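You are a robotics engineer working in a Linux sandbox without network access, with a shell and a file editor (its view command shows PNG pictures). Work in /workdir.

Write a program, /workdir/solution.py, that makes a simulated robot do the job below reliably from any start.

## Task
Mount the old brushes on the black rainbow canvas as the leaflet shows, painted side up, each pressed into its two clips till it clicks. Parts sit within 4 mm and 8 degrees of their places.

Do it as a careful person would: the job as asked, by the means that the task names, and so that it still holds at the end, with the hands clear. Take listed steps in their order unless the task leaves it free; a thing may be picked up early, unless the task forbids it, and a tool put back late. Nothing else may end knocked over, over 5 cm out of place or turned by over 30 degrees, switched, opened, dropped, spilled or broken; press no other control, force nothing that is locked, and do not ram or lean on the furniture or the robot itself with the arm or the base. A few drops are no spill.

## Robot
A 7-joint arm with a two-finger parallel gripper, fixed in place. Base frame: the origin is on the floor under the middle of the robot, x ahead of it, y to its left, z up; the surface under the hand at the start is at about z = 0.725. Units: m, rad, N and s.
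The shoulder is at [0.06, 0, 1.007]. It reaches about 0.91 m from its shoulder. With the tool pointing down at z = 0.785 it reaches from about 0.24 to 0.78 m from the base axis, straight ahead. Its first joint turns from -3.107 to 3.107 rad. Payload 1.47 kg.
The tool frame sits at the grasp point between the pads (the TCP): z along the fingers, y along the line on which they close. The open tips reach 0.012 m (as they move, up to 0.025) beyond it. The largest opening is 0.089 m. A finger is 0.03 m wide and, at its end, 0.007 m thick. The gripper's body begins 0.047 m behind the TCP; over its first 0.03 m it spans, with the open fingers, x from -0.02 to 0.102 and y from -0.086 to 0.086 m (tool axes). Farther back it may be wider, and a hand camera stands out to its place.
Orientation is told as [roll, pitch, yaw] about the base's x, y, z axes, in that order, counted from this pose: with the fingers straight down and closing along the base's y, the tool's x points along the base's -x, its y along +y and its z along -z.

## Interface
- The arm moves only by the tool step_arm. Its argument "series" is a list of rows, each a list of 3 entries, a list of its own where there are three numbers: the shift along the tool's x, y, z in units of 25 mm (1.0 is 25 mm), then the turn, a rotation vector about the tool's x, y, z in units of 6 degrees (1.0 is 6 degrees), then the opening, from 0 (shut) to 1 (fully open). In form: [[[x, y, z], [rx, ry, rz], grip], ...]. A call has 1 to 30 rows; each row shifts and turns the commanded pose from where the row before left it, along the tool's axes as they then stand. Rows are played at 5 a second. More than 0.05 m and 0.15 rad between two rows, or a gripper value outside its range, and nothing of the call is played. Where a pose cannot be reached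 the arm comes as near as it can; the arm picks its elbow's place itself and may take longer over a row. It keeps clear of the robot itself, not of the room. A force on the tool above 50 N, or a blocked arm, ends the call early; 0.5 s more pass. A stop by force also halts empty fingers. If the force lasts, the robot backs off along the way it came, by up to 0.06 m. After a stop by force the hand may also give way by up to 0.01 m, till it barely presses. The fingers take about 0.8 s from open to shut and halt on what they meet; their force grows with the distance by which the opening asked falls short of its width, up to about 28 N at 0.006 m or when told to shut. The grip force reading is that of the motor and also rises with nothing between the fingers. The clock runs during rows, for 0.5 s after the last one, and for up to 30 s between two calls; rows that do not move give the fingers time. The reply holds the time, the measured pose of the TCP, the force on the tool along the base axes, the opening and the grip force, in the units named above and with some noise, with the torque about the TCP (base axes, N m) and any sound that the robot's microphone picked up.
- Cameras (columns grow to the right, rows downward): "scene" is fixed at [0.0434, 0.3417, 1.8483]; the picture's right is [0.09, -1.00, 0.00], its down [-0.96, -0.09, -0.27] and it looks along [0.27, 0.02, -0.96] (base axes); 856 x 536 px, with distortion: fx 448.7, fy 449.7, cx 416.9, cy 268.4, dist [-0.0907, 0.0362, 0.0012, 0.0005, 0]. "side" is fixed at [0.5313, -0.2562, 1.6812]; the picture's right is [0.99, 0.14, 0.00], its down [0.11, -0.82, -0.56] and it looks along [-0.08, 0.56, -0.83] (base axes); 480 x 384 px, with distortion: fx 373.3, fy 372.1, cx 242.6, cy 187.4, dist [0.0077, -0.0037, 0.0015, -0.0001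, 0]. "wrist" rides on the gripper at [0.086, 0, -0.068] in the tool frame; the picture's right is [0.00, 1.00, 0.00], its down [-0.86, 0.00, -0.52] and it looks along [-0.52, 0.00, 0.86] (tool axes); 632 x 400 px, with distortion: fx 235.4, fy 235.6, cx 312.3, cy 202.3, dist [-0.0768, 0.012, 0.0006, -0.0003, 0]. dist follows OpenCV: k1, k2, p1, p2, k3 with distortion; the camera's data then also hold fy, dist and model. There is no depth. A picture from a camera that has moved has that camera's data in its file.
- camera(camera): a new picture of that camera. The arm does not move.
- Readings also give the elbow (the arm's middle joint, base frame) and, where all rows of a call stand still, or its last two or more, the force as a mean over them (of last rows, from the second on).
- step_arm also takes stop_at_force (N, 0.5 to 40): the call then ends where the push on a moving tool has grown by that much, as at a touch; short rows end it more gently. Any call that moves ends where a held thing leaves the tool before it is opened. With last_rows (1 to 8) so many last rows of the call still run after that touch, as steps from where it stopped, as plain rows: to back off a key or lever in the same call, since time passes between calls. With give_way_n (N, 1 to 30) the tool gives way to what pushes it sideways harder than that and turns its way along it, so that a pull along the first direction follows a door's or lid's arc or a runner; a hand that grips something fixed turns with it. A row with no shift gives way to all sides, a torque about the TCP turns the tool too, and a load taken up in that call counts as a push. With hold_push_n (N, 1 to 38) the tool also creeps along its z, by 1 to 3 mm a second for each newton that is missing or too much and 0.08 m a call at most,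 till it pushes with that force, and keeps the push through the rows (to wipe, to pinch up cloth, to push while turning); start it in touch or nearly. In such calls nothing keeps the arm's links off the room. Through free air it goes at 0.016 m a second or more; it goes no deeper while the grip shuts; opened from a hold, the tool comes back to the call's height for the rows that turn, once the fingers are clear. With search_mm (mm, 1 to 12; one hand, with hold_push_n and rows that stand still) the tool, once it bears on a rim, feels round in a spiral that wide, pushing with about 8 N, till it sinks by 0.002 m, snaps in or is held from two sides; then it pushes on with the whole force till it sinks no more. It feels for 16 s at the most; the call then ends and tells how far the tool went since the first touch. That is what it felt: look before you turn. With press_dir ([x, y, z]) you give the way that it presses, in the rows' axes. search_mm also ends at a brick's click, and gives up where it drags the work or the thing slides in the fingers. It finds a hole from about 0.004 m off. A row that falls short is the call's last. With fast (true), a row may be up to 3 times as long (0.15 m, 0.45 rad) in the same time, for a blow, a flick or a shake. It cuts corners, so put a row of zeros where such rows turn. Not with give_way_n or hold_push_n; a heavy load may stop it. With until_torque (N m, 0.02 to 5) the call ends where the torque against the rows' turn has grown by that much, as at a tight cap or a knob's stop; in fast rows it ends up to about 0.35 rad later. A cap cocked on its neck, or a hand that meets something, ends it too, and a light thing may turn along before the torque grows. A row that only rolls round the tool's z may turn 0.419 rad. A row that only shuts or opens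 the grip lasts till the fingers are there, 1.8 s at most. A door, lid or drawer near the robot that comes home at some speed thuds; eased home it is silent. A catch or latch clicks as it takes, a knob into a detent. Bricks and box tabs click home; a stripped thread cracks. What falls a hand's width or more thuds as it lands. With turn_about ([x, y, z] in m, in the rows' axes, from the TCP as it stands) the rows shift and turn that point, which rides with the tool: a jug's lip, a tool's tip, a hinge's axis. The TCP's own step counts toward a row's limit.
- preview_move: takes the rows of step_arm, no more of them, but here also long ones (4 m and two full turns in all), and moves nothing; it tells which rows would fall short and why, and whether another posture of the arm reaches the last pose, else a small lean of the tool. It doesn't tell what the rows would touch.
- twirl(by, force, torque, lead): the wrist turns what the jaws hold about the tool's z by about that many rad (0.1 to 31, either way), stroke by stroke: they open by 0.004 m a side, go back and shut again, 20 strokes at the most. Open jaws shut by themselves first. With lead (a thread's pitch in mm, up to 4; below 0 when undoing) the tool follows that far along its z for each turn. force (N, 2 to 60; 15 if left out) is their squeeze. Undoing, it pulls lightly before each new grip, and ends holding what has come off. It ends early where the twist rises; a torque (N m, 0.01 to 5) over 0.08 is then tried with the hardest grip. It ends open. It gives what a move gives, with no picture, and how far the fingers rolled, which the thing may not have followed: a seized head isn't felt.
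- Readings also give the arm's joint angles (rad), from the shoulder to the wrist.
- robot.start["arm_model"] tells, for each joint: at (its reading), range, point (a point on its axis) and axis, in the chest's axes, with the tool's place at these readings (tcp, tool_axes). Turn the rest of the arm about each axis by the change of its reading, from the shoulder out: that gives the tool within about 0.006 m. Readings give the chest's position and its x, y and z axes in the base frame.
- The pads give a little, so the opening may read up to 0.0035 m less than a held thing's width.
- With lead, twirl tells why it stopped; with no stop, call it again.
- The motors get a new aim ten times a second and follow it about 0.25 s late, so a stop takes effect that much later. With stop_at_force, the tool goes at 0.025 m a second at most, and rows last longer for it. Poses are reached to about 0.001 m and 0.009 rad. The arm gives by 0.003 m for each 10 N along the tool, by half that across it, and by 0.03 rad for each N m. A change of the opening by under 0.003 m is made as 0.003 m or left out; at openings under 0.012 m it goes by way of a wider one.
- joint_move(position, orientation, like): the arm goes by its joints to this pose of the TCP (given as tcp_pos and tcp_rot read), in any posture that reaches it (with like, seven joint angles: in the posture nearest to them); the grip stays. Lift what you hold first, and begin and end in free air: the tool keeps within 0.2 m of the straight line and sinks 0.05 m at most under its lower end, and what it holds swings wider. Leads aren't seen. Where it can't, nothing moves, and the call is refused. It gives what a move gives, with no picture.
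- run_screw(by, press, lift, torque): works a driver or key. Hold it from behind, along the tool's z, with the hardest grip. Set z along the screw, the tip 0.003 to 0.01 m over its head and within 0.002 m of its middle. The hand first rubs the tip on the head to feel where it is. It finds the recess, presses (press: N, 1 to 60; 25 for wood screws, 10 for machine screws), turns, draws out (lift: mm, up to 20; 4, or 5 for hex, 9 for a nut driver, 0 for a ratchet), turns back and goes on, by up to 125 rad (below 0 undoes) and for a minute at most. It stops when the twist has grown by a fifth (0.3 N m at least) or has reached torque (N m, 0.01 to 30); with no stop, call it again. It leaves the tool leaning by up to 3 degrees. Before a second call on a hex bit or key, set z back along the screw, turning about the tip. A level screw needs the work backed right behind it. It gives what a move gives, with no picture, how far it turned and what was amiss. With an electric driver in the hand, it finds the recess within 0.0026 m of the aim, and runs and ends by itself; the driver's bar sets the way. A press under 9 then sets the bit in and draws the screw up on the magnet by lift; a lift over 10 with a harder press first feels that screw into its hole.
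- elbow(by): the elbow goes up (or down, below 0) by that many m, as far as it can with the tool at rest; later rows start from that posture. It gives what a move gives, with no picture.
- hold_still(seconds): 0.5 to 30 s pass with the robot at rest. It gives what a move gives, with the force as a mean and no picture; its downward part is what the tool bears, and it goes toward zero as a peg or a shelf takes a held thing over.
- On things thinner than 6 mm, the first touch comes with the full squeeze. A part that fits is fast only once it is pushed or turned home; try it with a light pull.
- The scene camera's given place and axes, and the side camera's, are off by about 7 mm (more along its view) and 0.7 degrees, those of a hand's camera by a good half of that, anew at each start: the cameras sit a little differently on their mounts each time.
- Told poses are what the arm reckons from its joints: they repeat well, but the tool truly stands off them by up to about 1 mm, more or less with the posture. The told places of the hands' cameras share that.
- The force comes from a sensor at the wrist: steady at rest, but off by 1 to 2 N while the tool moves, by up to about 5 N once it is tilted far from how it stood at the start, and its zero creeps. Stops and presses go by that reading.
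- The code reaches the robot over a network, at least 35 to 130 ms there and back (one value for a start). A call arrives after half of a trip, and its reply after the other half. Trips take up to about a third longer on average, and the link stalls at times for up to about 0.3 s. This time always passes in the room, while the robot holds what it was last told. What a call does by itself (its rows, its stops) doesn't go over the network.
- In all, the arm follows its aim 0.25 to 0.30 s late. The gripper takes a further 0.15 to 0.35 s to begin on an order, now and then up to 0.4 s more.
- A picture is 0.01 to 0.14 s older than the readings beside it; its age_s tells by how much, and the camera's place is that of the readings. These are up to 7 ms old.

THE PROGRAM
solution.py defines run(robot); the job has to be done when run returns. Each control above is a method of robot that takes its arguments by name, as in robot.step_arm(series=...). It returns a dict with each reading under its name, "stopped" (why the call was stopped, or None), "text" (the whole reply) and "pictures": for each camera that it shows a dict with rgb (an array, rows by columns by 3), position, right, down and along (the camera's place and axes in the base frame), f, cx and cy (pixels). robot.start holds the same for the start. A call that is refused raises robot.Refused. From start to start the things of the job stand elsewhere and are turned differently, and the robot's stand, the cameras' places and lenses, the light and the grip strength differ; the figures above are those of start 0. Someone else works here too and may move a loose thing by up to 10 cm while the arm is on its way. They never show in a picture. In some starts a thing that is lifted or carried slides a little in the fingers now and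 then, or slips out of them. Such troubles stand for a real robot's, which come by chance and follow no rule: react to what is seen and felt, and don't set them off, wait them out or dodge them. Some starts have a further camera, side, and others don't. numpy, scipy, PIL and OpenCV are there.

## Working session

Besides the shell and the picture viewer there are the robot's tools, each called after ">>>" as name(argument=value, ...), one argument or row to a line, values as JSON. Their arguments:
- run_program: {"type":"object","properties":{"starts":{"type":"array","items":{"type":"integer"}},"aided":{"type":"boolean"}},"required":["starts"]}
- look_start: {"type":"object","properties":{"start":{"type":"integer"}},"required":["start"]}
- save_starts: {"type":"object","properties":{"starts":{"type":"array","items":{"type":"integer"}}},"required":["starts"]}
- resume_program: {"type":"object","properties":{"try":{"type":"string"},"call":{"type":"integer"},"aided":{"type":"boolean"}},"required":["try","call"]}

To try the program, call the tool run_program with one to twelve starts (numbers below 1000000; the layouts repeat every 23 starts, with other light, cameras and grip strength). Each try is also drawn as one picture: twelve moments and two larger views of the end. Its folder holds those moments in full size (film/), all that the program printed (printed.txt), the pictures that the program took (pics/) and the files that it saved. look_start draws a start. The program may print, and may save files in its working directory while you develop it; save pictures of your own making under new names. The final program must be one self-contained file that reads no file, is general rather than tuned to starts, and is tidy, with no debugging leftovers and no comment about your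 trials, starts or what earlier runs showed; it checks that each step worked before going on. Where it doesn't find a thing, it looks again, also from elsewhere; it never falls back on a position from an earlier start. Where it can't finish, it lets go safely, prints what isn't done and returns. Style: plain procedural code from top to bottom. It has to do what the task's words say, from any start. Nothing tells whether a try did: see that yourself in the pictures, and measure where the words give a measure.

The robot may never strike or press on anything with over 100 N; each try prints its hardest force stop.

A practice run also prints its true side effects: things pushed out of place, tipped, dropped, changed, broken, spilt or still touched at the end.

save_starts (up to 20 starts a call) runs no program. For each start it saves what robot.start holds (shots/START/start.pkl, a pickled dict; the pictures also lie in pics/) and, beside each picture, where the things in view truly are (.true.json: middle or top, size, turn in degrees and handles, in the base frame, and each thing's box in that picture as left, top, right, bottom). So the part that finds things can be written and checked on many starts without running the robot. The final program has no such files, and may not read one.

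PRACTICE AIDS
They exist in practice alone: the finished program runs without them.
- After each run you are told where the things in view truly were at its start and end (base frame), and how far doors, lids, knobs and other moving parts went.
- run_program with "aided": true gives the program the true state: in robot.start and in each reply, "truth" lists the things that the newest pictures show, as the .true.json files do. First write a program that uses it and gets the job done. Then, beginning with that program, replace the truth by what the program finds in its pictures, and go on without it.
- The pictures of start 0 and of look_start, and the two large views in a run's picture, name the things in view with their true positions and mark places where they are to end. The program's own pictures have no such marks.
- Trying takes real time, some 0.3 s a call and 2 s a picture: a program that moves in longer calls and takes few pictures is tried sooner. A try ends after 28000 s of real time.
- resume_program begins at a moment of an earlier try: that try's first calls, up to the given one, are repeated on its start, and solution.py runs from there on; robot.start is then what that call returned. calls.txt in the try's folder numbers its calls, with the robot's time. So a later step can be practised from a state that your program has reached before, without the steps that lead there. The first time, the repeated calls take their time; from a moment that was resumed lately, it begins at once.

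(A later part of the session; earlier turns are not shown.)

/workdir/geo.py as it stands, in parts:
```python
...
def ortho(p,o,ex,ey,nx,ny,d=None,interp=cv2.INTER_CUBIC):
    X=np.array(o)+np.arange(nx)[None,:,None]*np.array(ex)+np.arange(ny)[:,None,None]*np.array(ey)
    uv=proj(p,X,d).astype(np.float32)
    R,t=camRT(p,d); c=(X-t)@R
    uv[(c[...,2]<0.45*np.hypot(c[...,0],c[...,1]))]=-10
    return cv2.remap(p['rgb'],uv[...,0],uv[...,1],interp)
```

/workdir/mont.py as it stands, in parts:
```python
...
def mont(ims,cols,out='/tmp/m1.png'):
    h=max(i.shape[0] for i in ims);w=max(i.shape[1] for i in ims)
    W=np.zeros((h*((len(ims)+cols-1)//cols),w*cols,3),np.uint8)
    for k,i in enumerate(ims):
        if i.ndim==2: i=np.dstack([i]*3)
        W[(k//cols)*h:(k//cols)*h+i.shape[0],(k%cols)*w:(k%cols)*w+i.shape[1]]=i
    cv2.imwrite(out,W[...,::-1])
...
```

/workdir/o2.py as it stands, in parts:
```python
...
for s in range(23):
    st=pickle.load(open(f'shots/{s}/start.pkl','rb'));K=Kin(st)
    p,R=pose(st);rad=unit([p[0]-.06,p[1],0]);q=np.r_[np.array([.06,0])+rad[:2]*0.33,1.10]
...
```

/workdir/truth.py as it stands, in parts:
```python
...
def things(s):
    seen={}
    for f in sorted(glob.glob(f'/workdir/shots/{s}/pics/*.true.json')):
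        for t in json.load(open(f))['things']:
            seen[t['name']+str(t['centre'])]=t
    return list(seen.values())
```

```bash
cd /workdir && ls && cat lib0.py kin.py geo.py mont.py truth.py ex6.py
```

```text
ba0.py
d22.npy
ex1.py
ex2.py
ex3.py
ex4.py
ex5.py
ex6.py
geo.py
kin.py
lib0.py
mont.py
o1.py
o2.py
ortho0.py
pics
plotlay.py
reach.py
runs
shots
solution.py
start0
truth.py
import numpy as np, cv2, pickle
from scipy.spatial.transform import Rotation as Rot
np.set_printoptions(precision=4,suppress=True,linewidth=200)
R0=np.diag([-1.,1,-1])
def pose(r): return np.array(r['tcp_pos']), Rot.from_euler('xyz',r['tcp_rot']).as_matrix()@R0
def RR(roll=0,pitch=0,yaw=0): return Rot.from_euler('xyz',[roll,pitch,yaw],degrees=True).as_matrix()@R0
def rows_to(p0,Ra,p1,Rb,grip,step=0.04,turn=0.14):
    rv=Rot.from_matrix(Ra.T@Rb).as_rotvec()
    n=max(1,int(np.ceil(max(np.linalg.norm(p1-p0)/step,np.linalg.norm(rv)/turn))))
    rows=[];R=Ra
    for i in range(n):
        rows.append([list(map(float,R.T@(p1-p0)/n/0.025)),list(map(float,rv/n/np.radians(6))),float(grip)])
        R=R@Rot.from_rotvec(rv/n).as_matrix()
    return rows
class A:
    def __init__(s,robot):
        s.robot=robot;s.r=robot.start;s.grip=1.;s.log=[];s.cmd=pose(s.r)
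    def go(s,p,R,grip=None,step=0.04,**kw):
        if grip is not None: s.grip=grip
        p0,Ra=s.cmd
        rows=rows_to(p0,Ra,np.array(p,float),R,s.grip,step)
        for i in range(0,len(rows),30):
            s.r=s.robot.step_arm(series=rows[i:i+30],**kw)
            if s.r['stopped']: break
        q,Q=pose(s.r)
        s.cmd=(q,Q) if s.r['stopped'] else (np.array(p,float),R)
        print('go',np.array(p),'err',(q-p)*1000,np.degrees(Rot.from_matrix(Q@R.T).as_rotvec()),s.r['stopped'],s.r['ft_force'],s.r['gripper_width'],[l for l in s.r['text'].split('\n') if not l.startswith(('chest','elbow','joint','t:','tcp','ft_','moment','grip'))])
        return s.r
    def snap(s,name,cam='wrist'):
        r=s.robot.camera(camera=cam)
        s.log.append((name,cam,r,s.r))
        return r
    def save(s): pickle.dump(s.log,open('log.pkl','wb'))
    def jm(s,p,R,like):
        s.r=s.robot.joint_move(position=list(map(float,p)),orientation=list(map(float,Rot.from_matrix(R@R0).as_euler('xyz'))),like=list(map(float,like)));s.cmd=(np.array(p,float),R)
        q,Q=pose(s.r);print('jm',(q-p)*1000,s.r['joint angles'],s.r['t'],s.r['stopped'])
    def g(s,w):
        s.grip=w;s.r=s.robot.step_arm(series=[[[0,0,0],[0,0,0],float(w)]]);print('grip',s.r['gripper_width'],s.r['grip_force'],s.r['tcp_pos'],s.r['t'])
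PEG=np.array([103,99.25,94.5,78.75,90.25,95,98.75,96,83.5,83.75,113.75,91,105.5,86])/1000
CLIP=np.array([26.75,27.5,25.5,21.5,23,20.25,29.5,28,23.5,27.5,28.5,25.25,25.25,24.75])/1000
def find(r,name): 
    return [t for t in r['truth'] if t['name']==name]
def Rh(h): h=np.array(h,float);return np.array([h,np.cross([0,0,-1],h),[0,0,-1]]).T
def tb(r,name):
    return [(t['centre'],t['yaw'],t['tilt'],t['foot_top_z']) for t in find(r,name)]
def rodr(v):
    return cv2.Rodrigues(np.asarray(v,float))[0]
class Kin:
    def __init__(s,start):
        m=start['arm_model'];s.at=np.array(m['at']);s.rng=np.array(m['range']);s.pt=np.array(m['point']);s.ax=np.array(m['axis'])
        s.ax/=np.linalg.norm(s.ax,axis=1,keepdims=True)
        s.tcp=np.array(m['tcp']);s.R=np.array(m['tool_axes']).T;s.c=np.array(start['chest position'])
    def fk(s,q):
        R=np.eye(3);t=s.c.copy();A=[];P=[]
        for i in range(7):
            A.append(R@s.ax[i]);P.append(R@s.pt[i]+t)
            Ri=rodr(s.ax[i]*(q[i]-s.at[i]))
            t=t+R@(s.pt[i]-Ri@s.pt[i]);R=R@Ri
        return R@s.tcp+t,R@s.R,np.array(A),np.array(P)
    def ik(s,p,R,q=None,free=(0,1,3,4,5,6)):
        if q is None:
            th=np.arctan2(p[1],p[0]-0.06);psi=np.arctan2(R[1,0],R[0,0])
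            q=[th,0.4,0,1.8,0,0.9,(th-psi+np.pi)%(2*np.pi)-np.pi]
        q=np.array(q,float);free=list(free)
        for it in range(60):
            a,Ra,A,P=s.fk(q)
            e=np.r_[p-a,0.3*cv2.Rodrigues(R@Ra.T)[0].ravel()]
            if np.linalg.norm(e)<1e-4:break
            J=np.r_[np.cross(A,a-P).T,0.3*A.T][:,free]
            dq=J.T@np.linalg.solve(J@J.T+1e-4*np.eye(6),e)
            q[free]+=dq*min(1,0.4/abs(dq).max())
            q[:6]=np.clip(q[:6],s.rng[:6,0],s.rng[:6,1])
        return q,np.linalg.norm(e)
from lib0 import *
from mont import *
from scipy.optimize import least_squares
def camRT(p,d=None):
    R=np.array([p['right'],p['down'],p['along']]).T; t=np.array(p['position'],float)
    U,_,V=np.linalg.svd(R);R=U@V
    if d is not None:
        t=t+R@d[:3]; R=R@Rot.from_rotvec(d[3:6]).as_matrix()
    return R,t
def proj(p,X,d=None):
    R,t=camRT(p,d); c=(np.asarray(X)-t)@R
    x=c[...,0]/c[...,2];y=c[...,1]/c[...,2];k1,k2,p1,p2,k3=p['dist'];r2=x*x+y*y
    k=1+k1*r2+k2*r2*r2
    return np.stack([p['f']*(x*k+2*p1*x*y+p2*(r2+2*x*x))+p['cx'],p['fy']*(y*k+p1*(r2+2*y*y)+2*p2*x*y)+p['cy']],-1)
def rays(p,uv,d=None):
    K=np.array([[p['f'],0,p['cx']],[0,p['fy'],p['cy']],[0,0,1]])
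    n=cv2.undistortPointsIter(np.asarray(uv,float).reshape(-1,1,2),K,np.array(p['dist'],float),None,None,(3,50,1e-9)).reshape(-1,2)
    R,t=camRT(p,d); v=np.c_[n,np.ones(len(n))]@R.T
    return t,v/np.linalg.norm(v,axis=1,keepdims=True)
def ortho(p,o,ex,ey,nx,ny,d=None,interp=cv2.INTER_CUBIC):
    X=np.array(o)+np.arange(nx)[None,:,None]*np.array(ex)+np.arange(ny)[:,None,None]*np.array(ey)
    uv=proj(p,X,d).astype(np.float32)
    R,t=camRT(p,d); c=(X-t)@R
    uv[(c[...,2]<0.45*np.hypot(c[...,0],c[...,1]))]=-10
    return cv2.remap(p['rgb'],uv[...,0],uv[...,1],interp)
import sys,pickle,cv2,numpy as np
def mont(ims,cols,out='/tmp/m1.png'):
    h=max(i.shape[0] for i in ims);w=max(i.shape[1] for i in ims)
    W=np.zeros((h*((len(ims)+cols-1)//cols),w*cols,3),np.uint8)
    for k,i in enumerate(ims):
        if i.ndim==2: i=np.dstack([i]*3)
        W[(k//cols)*h:(k//cols)*h+i.shape[0],(k%cols)*w:(k%cols)*w+i.shape[1]]=i
    cv2.imwrite(out,W[...,::-1])
def up(i,s): return cv2.resize(np.ascontiguousarray(i),None,fx=s,fy=s,interpolation=cv2.INTER_CUBIC)
def gam(i,g=0.5): return (255*(i/255.)**g).astype(np.uint8)
import json,glob,numpy as np
def things(s):
    seen={}
    for f in sorted(glob.glob(f'/workdir/shots/{s}/pics/*.true.json')):
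        for t in json.load(open(f))['things']:
            seen[t['name']+str(t['centre'])]=t
    return list(seen.values())
def run(robot):
    a=A(robot);K=Kin(robot.start);a.log.append(('start','all',robot.start,robot.start))
    def unit(v): v=np.array(v,float);return v/np.linalg.norm(v)
    def radial(p): return unit([p[0]-.06,p[1],0])
    def leanR(h,toward,deg): return rodr(np.cross(toward,[0,0,1])*np.radians(deg))@Rh(h)
    p,R=pose(a.r);rad=radial(p)
    q=np.r_[np.array([.06,0])+rad[:2]*0.33,1.10]
    a.go(q,R,grip=0.3)
    R=leanR(rad,rad,25);a.jm(q,R,K.ik(q,R)[0])
    a.snap('high');T=a.snap('scene','scene')
    t=find(T,'black rainbow canvas')[0];c=np.array(t['centre']);c[2]=0.743;y=np.radians(t['yaw']);u=np.array([np.cos(y),np.sin(y),0]);v=np.cross([0,0,1],u)
    def cam(uu,vv,hh,R,name):
        a.go(c+u*uu+v*vv+[0,0,hh]-R@np.array([.086,0,-.068]),R);a.snap(name)
    cam(0,0.03,0.30,leanR(v,v,20),'cal')
    for yaw in (-70,70):
        h=rodr([0,0,np.radians(yaw)])@v
        cam(h@u*0.07,0.02,0.24,leanR(h,h,15),'cal')
    cam(0,0.12,0.17,leanR(v,v,0),'cal')
    cam(0,-0.02,0.17,leanR(v,v,35),'cal')
    for uu in (-0.38,0.38):
        for vv in (-0.04,0.14)[::1 if uu<0 else -1]:
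            if vv>0 and uu>0: a.go(c+u*uu-v*0.02+[0,0,0.2],leanR(v,v,25))
            cam(uu,vv,0.28,leanR(v,v,25),'survey')
        if uu<0: cam(uu,-0.04,0.28,leanR(v,v,25),'survey2')
    a.save()
```

View /workdir/start0/pics/000_scene.png

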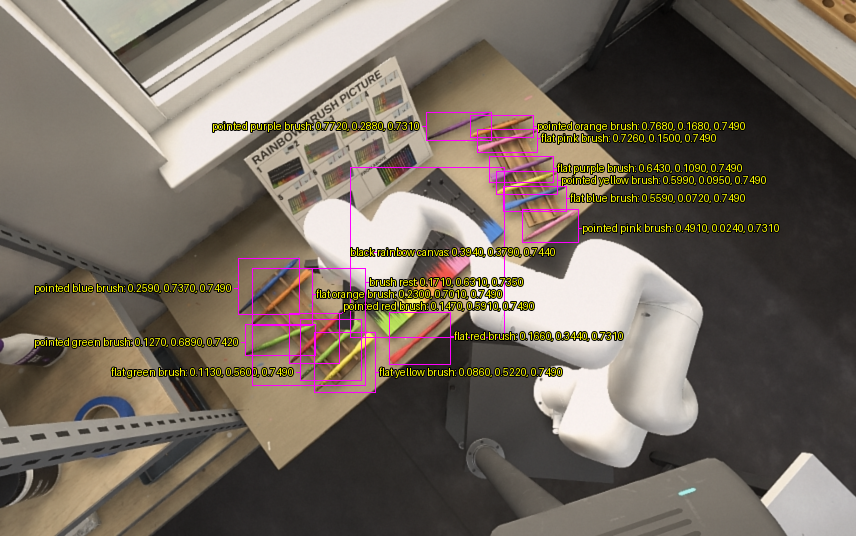

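```bash
cd /workdir && cat > v1.py <<'E'
from geo import *
import sys
L=pickle.load(open(f'runs/009_start{sys.argv[1]}/log.pkl','rb'))
ims=[]
for n,c,r,a in L:
    if c=='wrist': ims.append(r['pictures']['wrist']['rgb']); print(n,a['tcp_pos'],a['joint angles'],r['pictures']['wrist'].get('age_s'))
mont(ims,3)
print(L[1][2].keys(), L[1][2]['pictures']['wrist'].keys())
print(L[0][2].keys())
E
python v1.py 23; cat ba0.py
```

```text
high [0.254, 0.2669, 1.1005] [0.92, -0.869, 0.012, 2.503, 0.019, 1.072, -0.016] 0.035
cal [0.3756, 0.3585, 0.9492] [0.841, -0.162, 0.009, 2.396, -0.007, 0.56, 0.021] 0.014
cal [0.3955, 0.3743, 0.8953] [0.789, 0.15, 0.145, 2.105, -0.367, 0.853, 1.557] 0.038
cal [0.3892, 0.3803, 0.8948] [0.503, 0.15, 0.276, 2.115, 0.288, 0.822, -1.477] 0.024
cal [0.4168, 0.4049, 0.845] [0.817, 0.374, 0.035, 1.92, -0.019, 0.848, 0.024] 0.014
cal [0.3593, 0.3406, 0.808] [1.0, 0.182, -0.154, 2.758, -0.037, -0.408, 0.054] 0.04
survey [0.0526, 0.5669, 0.9241] [2.484, 0.279, -0.862, 2.058, -0.188, 0.611, 0.977] 0.044
survey [0.1722, 0.7014, 0.9249] [1.864, 0.695, -0.539, 1.421, 0.112, 0.749, 0.588] 0.042
survey2 [0.0528, 0.5675, 0.924] [2.306, 0.241, -0.672, 2.051, -0.291, 0.625, 1.049] 0.033
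survey [0.7363, 0.1912, 0.9266] [2.58, -1.009, -1.93, 1.421, -0.866, 0.927, -0.185] 0.039
survey [0.6152, 0.058, 0.9263] [1.861, -0.885, -1.632, 2.046, -0.846, 0.806, -0.262] 0.031
dict_keys(['stopped', 'text', 'taken', 'truth', 'pictures']) dict_keys(['position', 'right', 'down', 'along', 'f', 'cx', 'cy', 'fy', 'dist', 'model', 'age_s', 'rgb'])
dict_keys(['stopped', 'text', 't', 'tcp_pos', 'tcp_rot', 'ft_force', 'moment', 'gripper_width', 'grip_force', 'joint angles', 'elbow', 'chest position', 'chest axes', 'truth', 'pictures', 'arm_model'])
from geo import *
L=pickle.load(open('runs/004_start22/log.pkl','rb'))+pickle.load(open('runs/003_start22/log.pkl','rb'))
P=[l[2]['pictures']['wrist'] for l in L]
# planar matching on ortho views of canvas top
zc=0.743
sift=cv2.SIFT_create(contrastThreshold=0.02)
F=[]
s=0.0005
for p in P:
    o=ortho(p,[0.6,0.26,zc],[0,-s,0],[-s,0,0],900,660)
    g=cv2.cvtColor(gam(o),cv2.COLOR_RGB2GRAY)
    k,d=sift.detectAndCompute(g,cv2.erode((g>0).astype(np.uint8),np.ones((15,15))))
    xy=np.array([q.pt for q in k]).reshape(-1,2)
    X=np.c_[0.6-s*xy[:,1],0.26-s*xy[:,0],np.full(len(xy),zc)]
    F.append((X,proj(p,X),d))
mont([gam(ortho(P[i],[0.6,0.26,zc],[0,-s,0],[-s,0,0],900,660)) for i in (7,9,25,23)],2)
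M=[]
for i in range(len(P)):
    for j in range(i):
        if len(F[i][0])<10 or len(F[j][0])<10: continue
        if np.linalg.norm(P[i]['position']-P[j]['position'])<0.02: continue
        m=cv2.BFMatcher().knnMatch(F[i][2],F[j][2],k=2)
        for a,b in m:
            if a.distance<0.7*b.distance and np.linalg.norm(F[i][0][a.queryIdx]-F[j][0][a.trainIdx])<0.02:
                X=F[i][0][a.queryIdx]
                if abs(X[1]-0.035)<0.19 and 0.315<X[0]<0.37: M.append((i,j,*F[i][1][a.queryIdx],*F[j][1][a.trainIdx]))
M=np.array(M);print(len(M))
def onplane(p,uv,d,z):
    t,v=rays(p,uv,d); return t+v*((z-t[2])/v[:,2])[:,None]
def res(x):
    A=np.zeros((len(M),3));B=A.copy()
    for i,p in enumerate(P):
        k=M[:,0]==i
        if k.any():A[k]=onplane(p,M[k,2:4],x,x[6])
        k=M[:,1]==i
        if k.any():B[k]=onplane(p,M[k,4:6],x,x[6])
    return (A-B)[:,:2].ravel()*1000
r=least_squares(res,[0,0,0,0,0,0,zc],loss='cauchy',f_scale=0.4,x_scale=0.001)
print(r.x[:3]*1000,np.degrees(r.x[3:6]),r.x[6],np.median(abs(r.fun)))
print(np.sqrt(np.diag(np.linalg.inv(r.jac.T@r.jac)))*0.5*1000)
np.save('d22.npy',r.x)
```

View /tmp/m1.png

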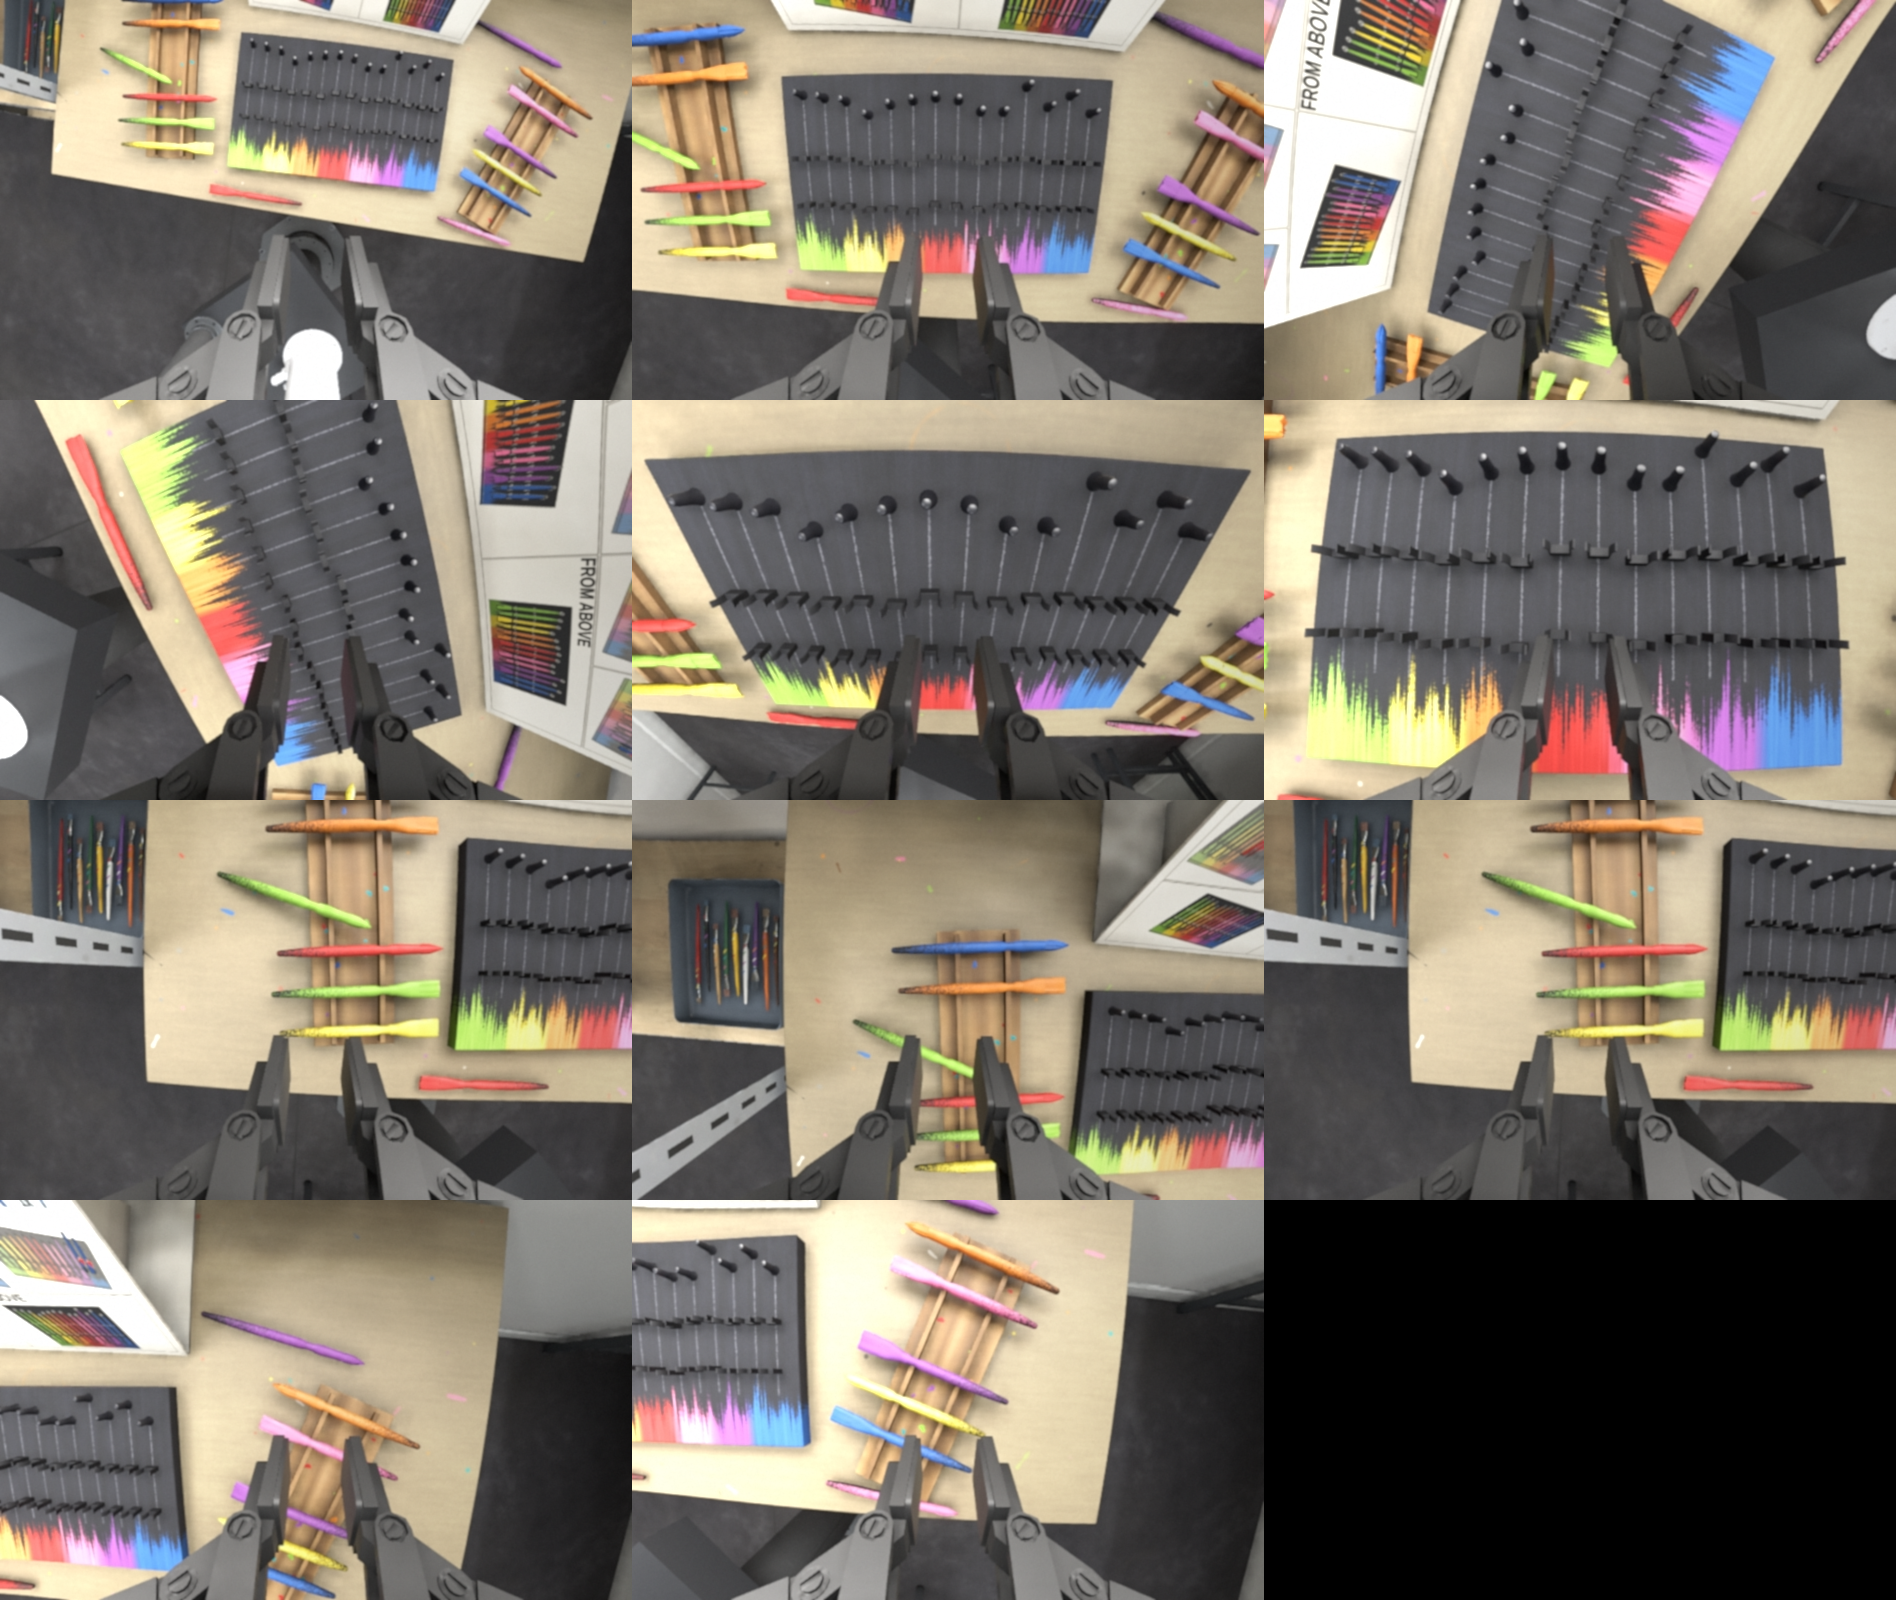

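```bash
cd /workdir && cat > v2.py <<'E'
from geo import *
ims=[]
for s in (24,26,27,29,31,33,34):
    L=pickle.load(open(f'runs/009_start{s}/log.pkl','rb'))
    W=[r['pictures']['wrist']['rgb'] for n,c,r,a in L if c=='wrist']
    ims+=[W[0],W[1],W[7] if s%2 else W[10]]
mont(ims[:12],3);mont(ims[12:],3,'/tmp/m2.png')
E
python v2.py
```

```text
(no output)
```

View /tmp/m1.png

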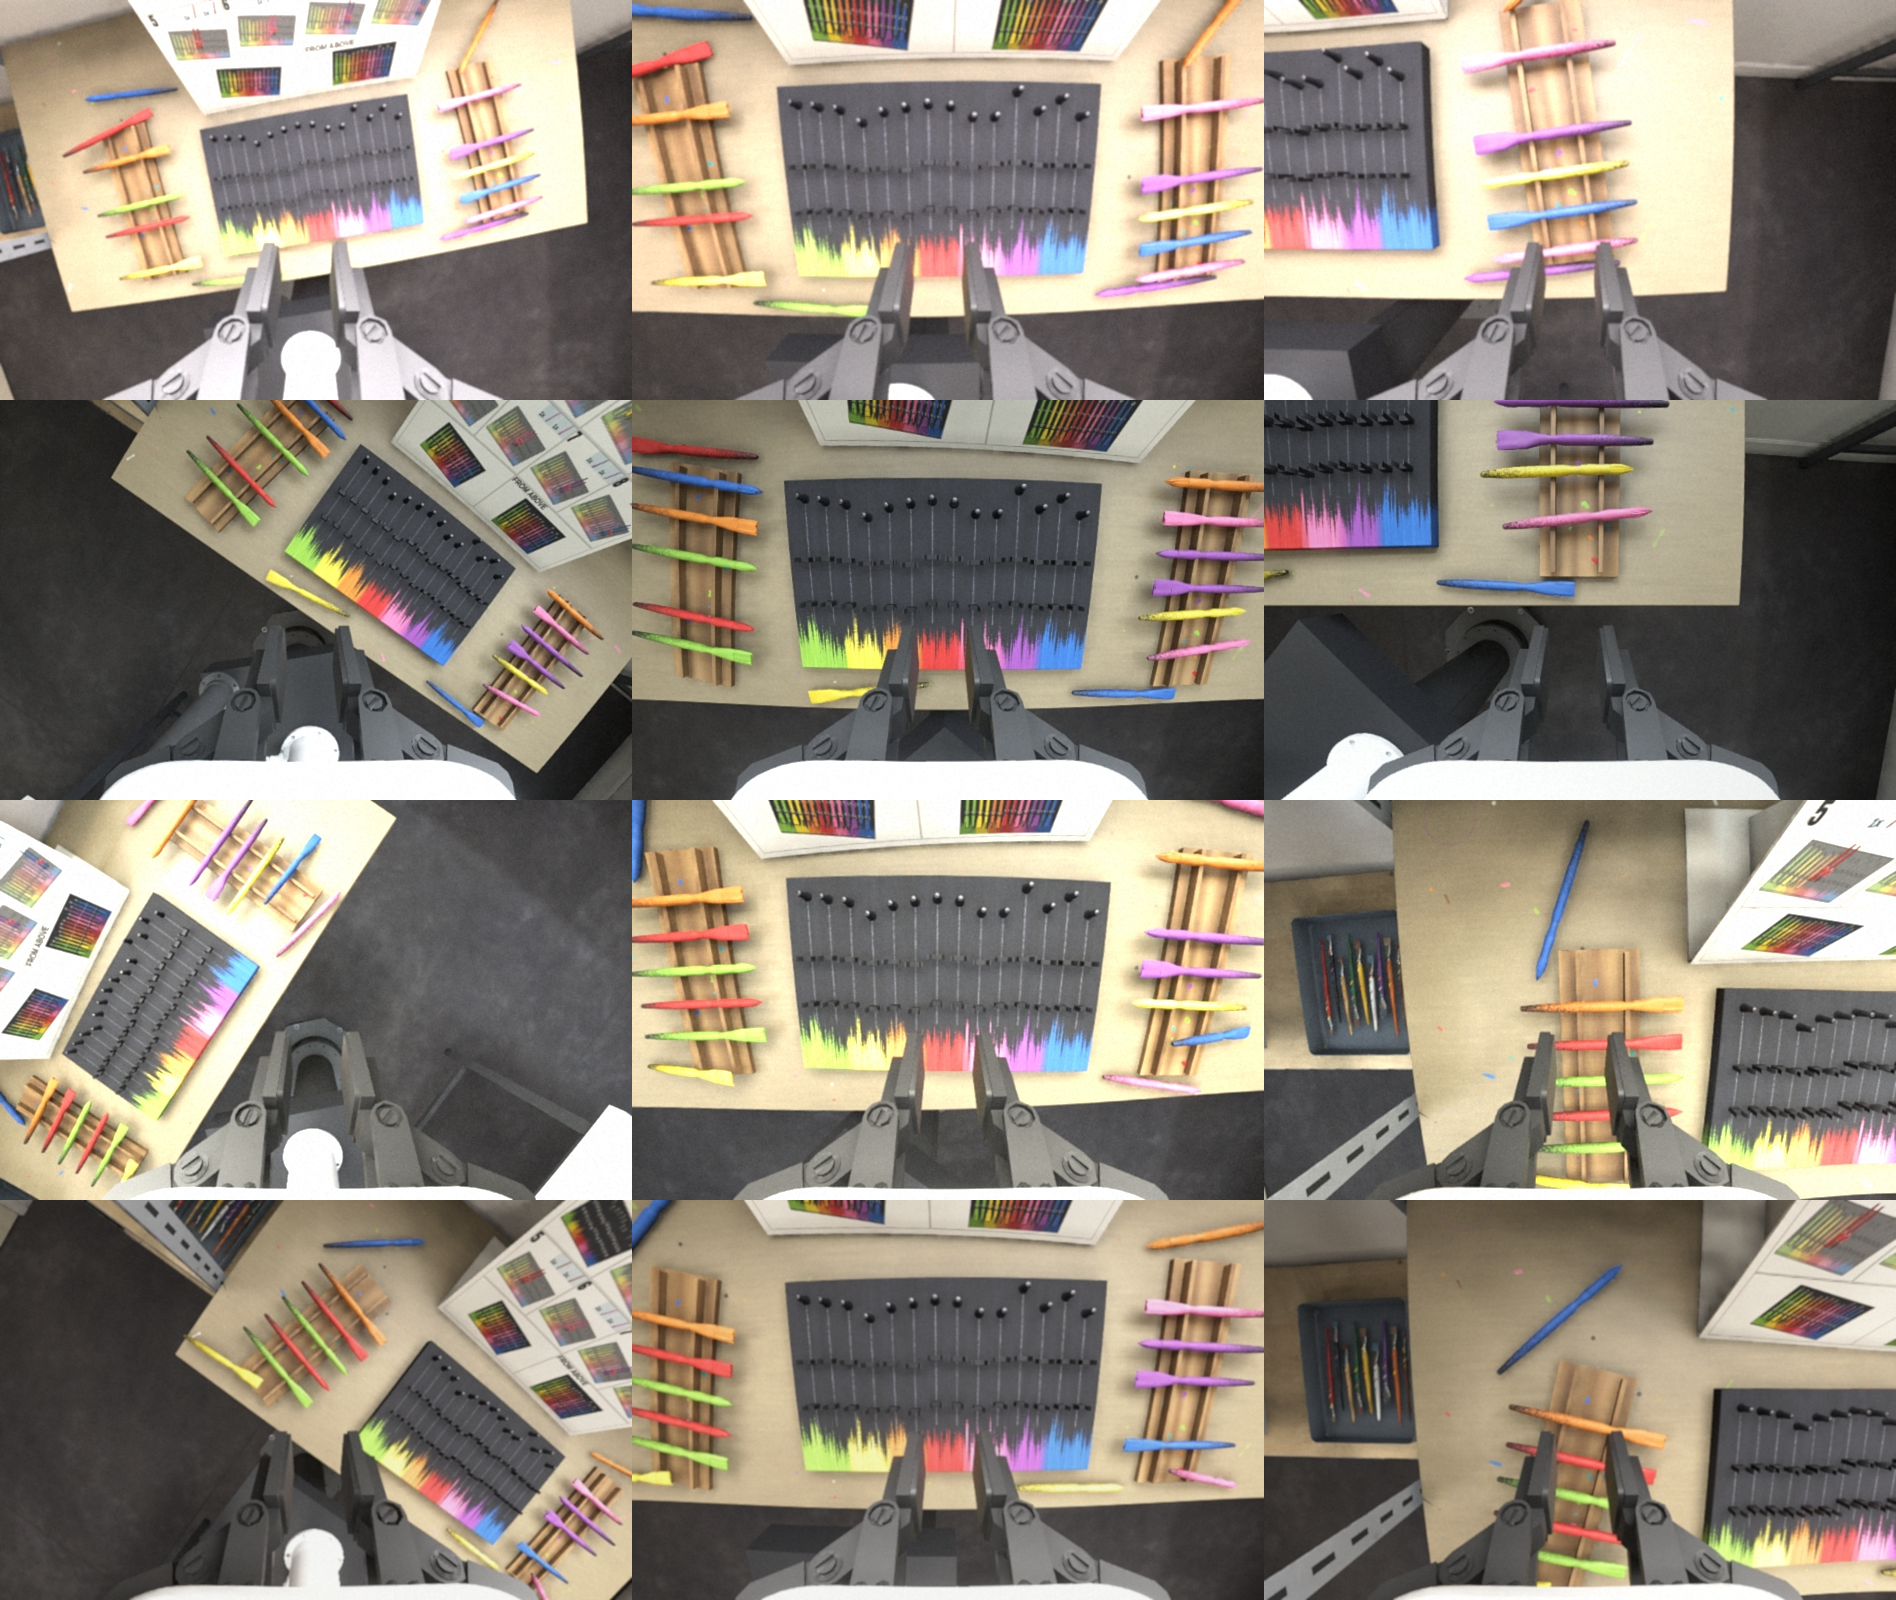

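```bash
cd /workdir && cat plotlay.py | head -40; python - <<'E'
from truth import *
import pickle
st=pickle.load(open('shots/0/start.pkl','rb'))
print(st['arm_model'])
for t in things(0):
    if 'brush' not in t['name'] or 'rest' in t['name'] or 'green' in t['name']: print(t)
for s in range(23):
    print(s,[t['name'] for t in things(s) if not t['name'].endswith('brush')], sum(t['name'].endswith('brush') for t in things(s)))
E
```

```text
from truth import *
import cv2
W=np.full((4*420,6*320+0,3),255,np.uint8)
for s in range(23):
    im=np.full((420,320,3),255,np.uint8)
    def P(x,y): return (int(160-(y-0.1)*220),int(300-x*220))
    for t in things(s):
        a=np.radians(t['yaw']);c=np.array(t['centre'][:2]);ex=np.array([np.cos(a),np.sin(a)]);ey=np.array([-ex[1],ex[0]])
        pts=[P(*(c+ex*i*t['size'][0]/2+ey*j*t['size'][1]/2)) for i,j in((-1,-1),(1,-1),(1,1),(-1,1))]
        cv2.polylines(im,[np.array(pts)],True,(0,0,255) if t['tilt']>4 else (0,0,0),1)
        if t['name'].endswith('brush'): cv2.circle(im,P(*(c+ey*t['size'][1]/2)),2,(255,0,0),-1)
    cv2.circle(im,P(0,0),4,(0,0,0),-1);cv2.circle(im,P(0,0),int(.78*220),(0,160,0),1);cv2.circle(im,P(0,0),int(.24*220),(0,160,0),1)
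    cv2.putText(im,str(s),(5,20),0,.7,(0,0,0))
    W[(s//6)*420:(s//6+1)*420,(s%6)*320:(s%6+1)*320]=im
cv2.imwrite('/tmp/m1.png',W)
{'at': [1.17478, 0.04782, 0.04992, 1.76994, -0.00332, 1.32313, -1.91602], 'range': [[-3.05433, 3.05433], [-2.02458, 2.05949], [-3.05433, 3.05433], [-0.05236, 3.15905], [-3.05433, 3.05433], [-1.65806, 3.10669], [-3.05433, 3.05433]], 'point': [[0.06, 0.0, 0.0], [0.06, 0.0, 0.0], [0.0654, 0.0129, 0.2927], [0.0832, 0.0622, 0.2902], [0.2023, 0.3925, 0.2816], [0.2023, 0.3925, 0.2816], [0.2282, 0.464, 0.1846]], 'axis': [[0.0, 0.0, 1.0], [-0.9226, 0.3858, 0.0], [0.0184, 0.0441, 0.9989], [-0.9406, 0.3394, 0.0024], [0.3286, 0.9123, -0.2444], [-0.9409, 0.3387, -0.0008], [0.001, 0.0005, -1.0]], 'slides': [False, False, False, False, False, False, False], 'tcp': [0.2283, 0.4641, 0.0349], 'tool_axes': [[-1.0, 0.0003, -0.001], [0.0003, 1.0, 0.0005], [0.001, 0.0005, -1.0]]}
{'name': 'black rainbow canvas', 'centre': [0.394, 0.379, 0.744], 'size': [0.406, 0.254, 0.038], 'yaw': -42.0, 'tilt': 0, 'foot_top_z': [0.725, 0.763], 'box': [165, 81, 393, 296]}
{'name': 'flat green brush', 'centre': [0.113, 0.56, 0.749], 'size': [0.02, 0.195, 0.012], 'yaw': 51.0, 'tilt': 0, 'foot_top_z': [0.743, 0.755], 'box': [331, -15, 444, 109]}
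{'name': 'pointed green brush', 'centre': [0.127, 0.689, 0.742], 'size': [0.012, 0.194, 0.012], 'yaw': 27.0, 'tilt': 9, 'foot_top_z': [0.722, 0.762], 'box': [409, 20, 540, 98]}
{'name': 'brush rest', 'centre': [0.171, 0.631, 0.735], 'size': [0.1, 0.32, 0.02], 'yaw': -39.0, 'tilt': 0, 'foot_top_z': [0.725, 0.744], 'box': [322, -15, 506, 177]}
0 ['black rainbow canvas', 'brush rest'] 14
1 ['black rainbow canvas', 'brush rest'] 14
2 ['black rainbow canvas', 'brush rest'] 14
3 ['black rainbow canvas', 'brush rest'] 14
4 ['black rainbow canvas', 'brush picture leaflet'] 14
5 ['black rainbow canvas', 'brush rest'] 14
6 ['black rainbow canvas', 'brush rest'] 14
7 ['black rainbow canvas', 'brush rest'] 14
8 ['black rainbow canvas', 'brush rest'] 14
9 ['black rainbow canvas', 'brush rest'] 14
10 ['black rainbow canvas', 'brush rest'] 14
11 ['black rainbow canvas', 'brush rest'] 14
12 ['black rainbow canvas', 'brush rest'] 14
13 ['black rainbow canvas', 'brush rest'] 14
14 ['black rainbow canvas', 'brush rest'] 14
15 ['black rainbow canvas', 'brush rest'] 14
16 ['black rainbow canvas', 'brush rest'] 14
17 ['black rainbow canvas', 'brush picture leaflet'] 14
18 ['black rainbow canvas', 'brush rest'] 14
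19 ['black rainbow canvas', 'brush picture leaflet'] 14
20 ['black rainbow canvas', 'brush rest'] 14
21 ['black rainbow canvas', 'brush rest'] 14
22 ['black rainbow canvas', 'brush picture leaflet'] 14
```

```bash
cd /workdir && cat > v3.py <<'E'
from geo import *
from truth import *
ims=[]
for s in range(23):
    st=pickle.load(open(f'shots/{s}/start.pkl','rb'))
    T=things(s);t=[t for t in T if 'canvas' in t['name']][0]
    c=np.array(t['centre']);c[2]=0.74;y=np.radians(t['yaw']);u=np.array([np.cos(y),np.sin(y),0]);v=np.cross([0,0,1],u)
    k=0.0021
    o=ortho(st['pictures']['scene'],c-u*.65+v*.43,u*k,-v*k,620,320)
    for b in T:
        if b['name'].endswith('brush'):
            a=np.radians(b['yaw']);ey=np.array([-np.sin(a),np.cos(a),0]);p=np.array(b['centre'])+ey*b['size'][1]/2-c
            q=np.array(b['centre'])-ey*b['size'][1]/2-c
            P=lambda p:(int((p@u+.65)/k),int((.43-p@v)/k))
            if b['centre'][2]<0.748: cv2.line(o,P(p),P(q),(0,255,255) if b['tilt']<4 else (255,0,0),1)
            cv2.circle(o,P(p),3,(0,0,255),-1)
    cv2.putText(o,str(s),(5,25),0,.9,(255,0,0),2)
    ims.append(o)
mont(ims[:12],3);mont(ims[12:],3,'/tmp/m2.png')
E
python v3.py
```

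```text
(no output)
```

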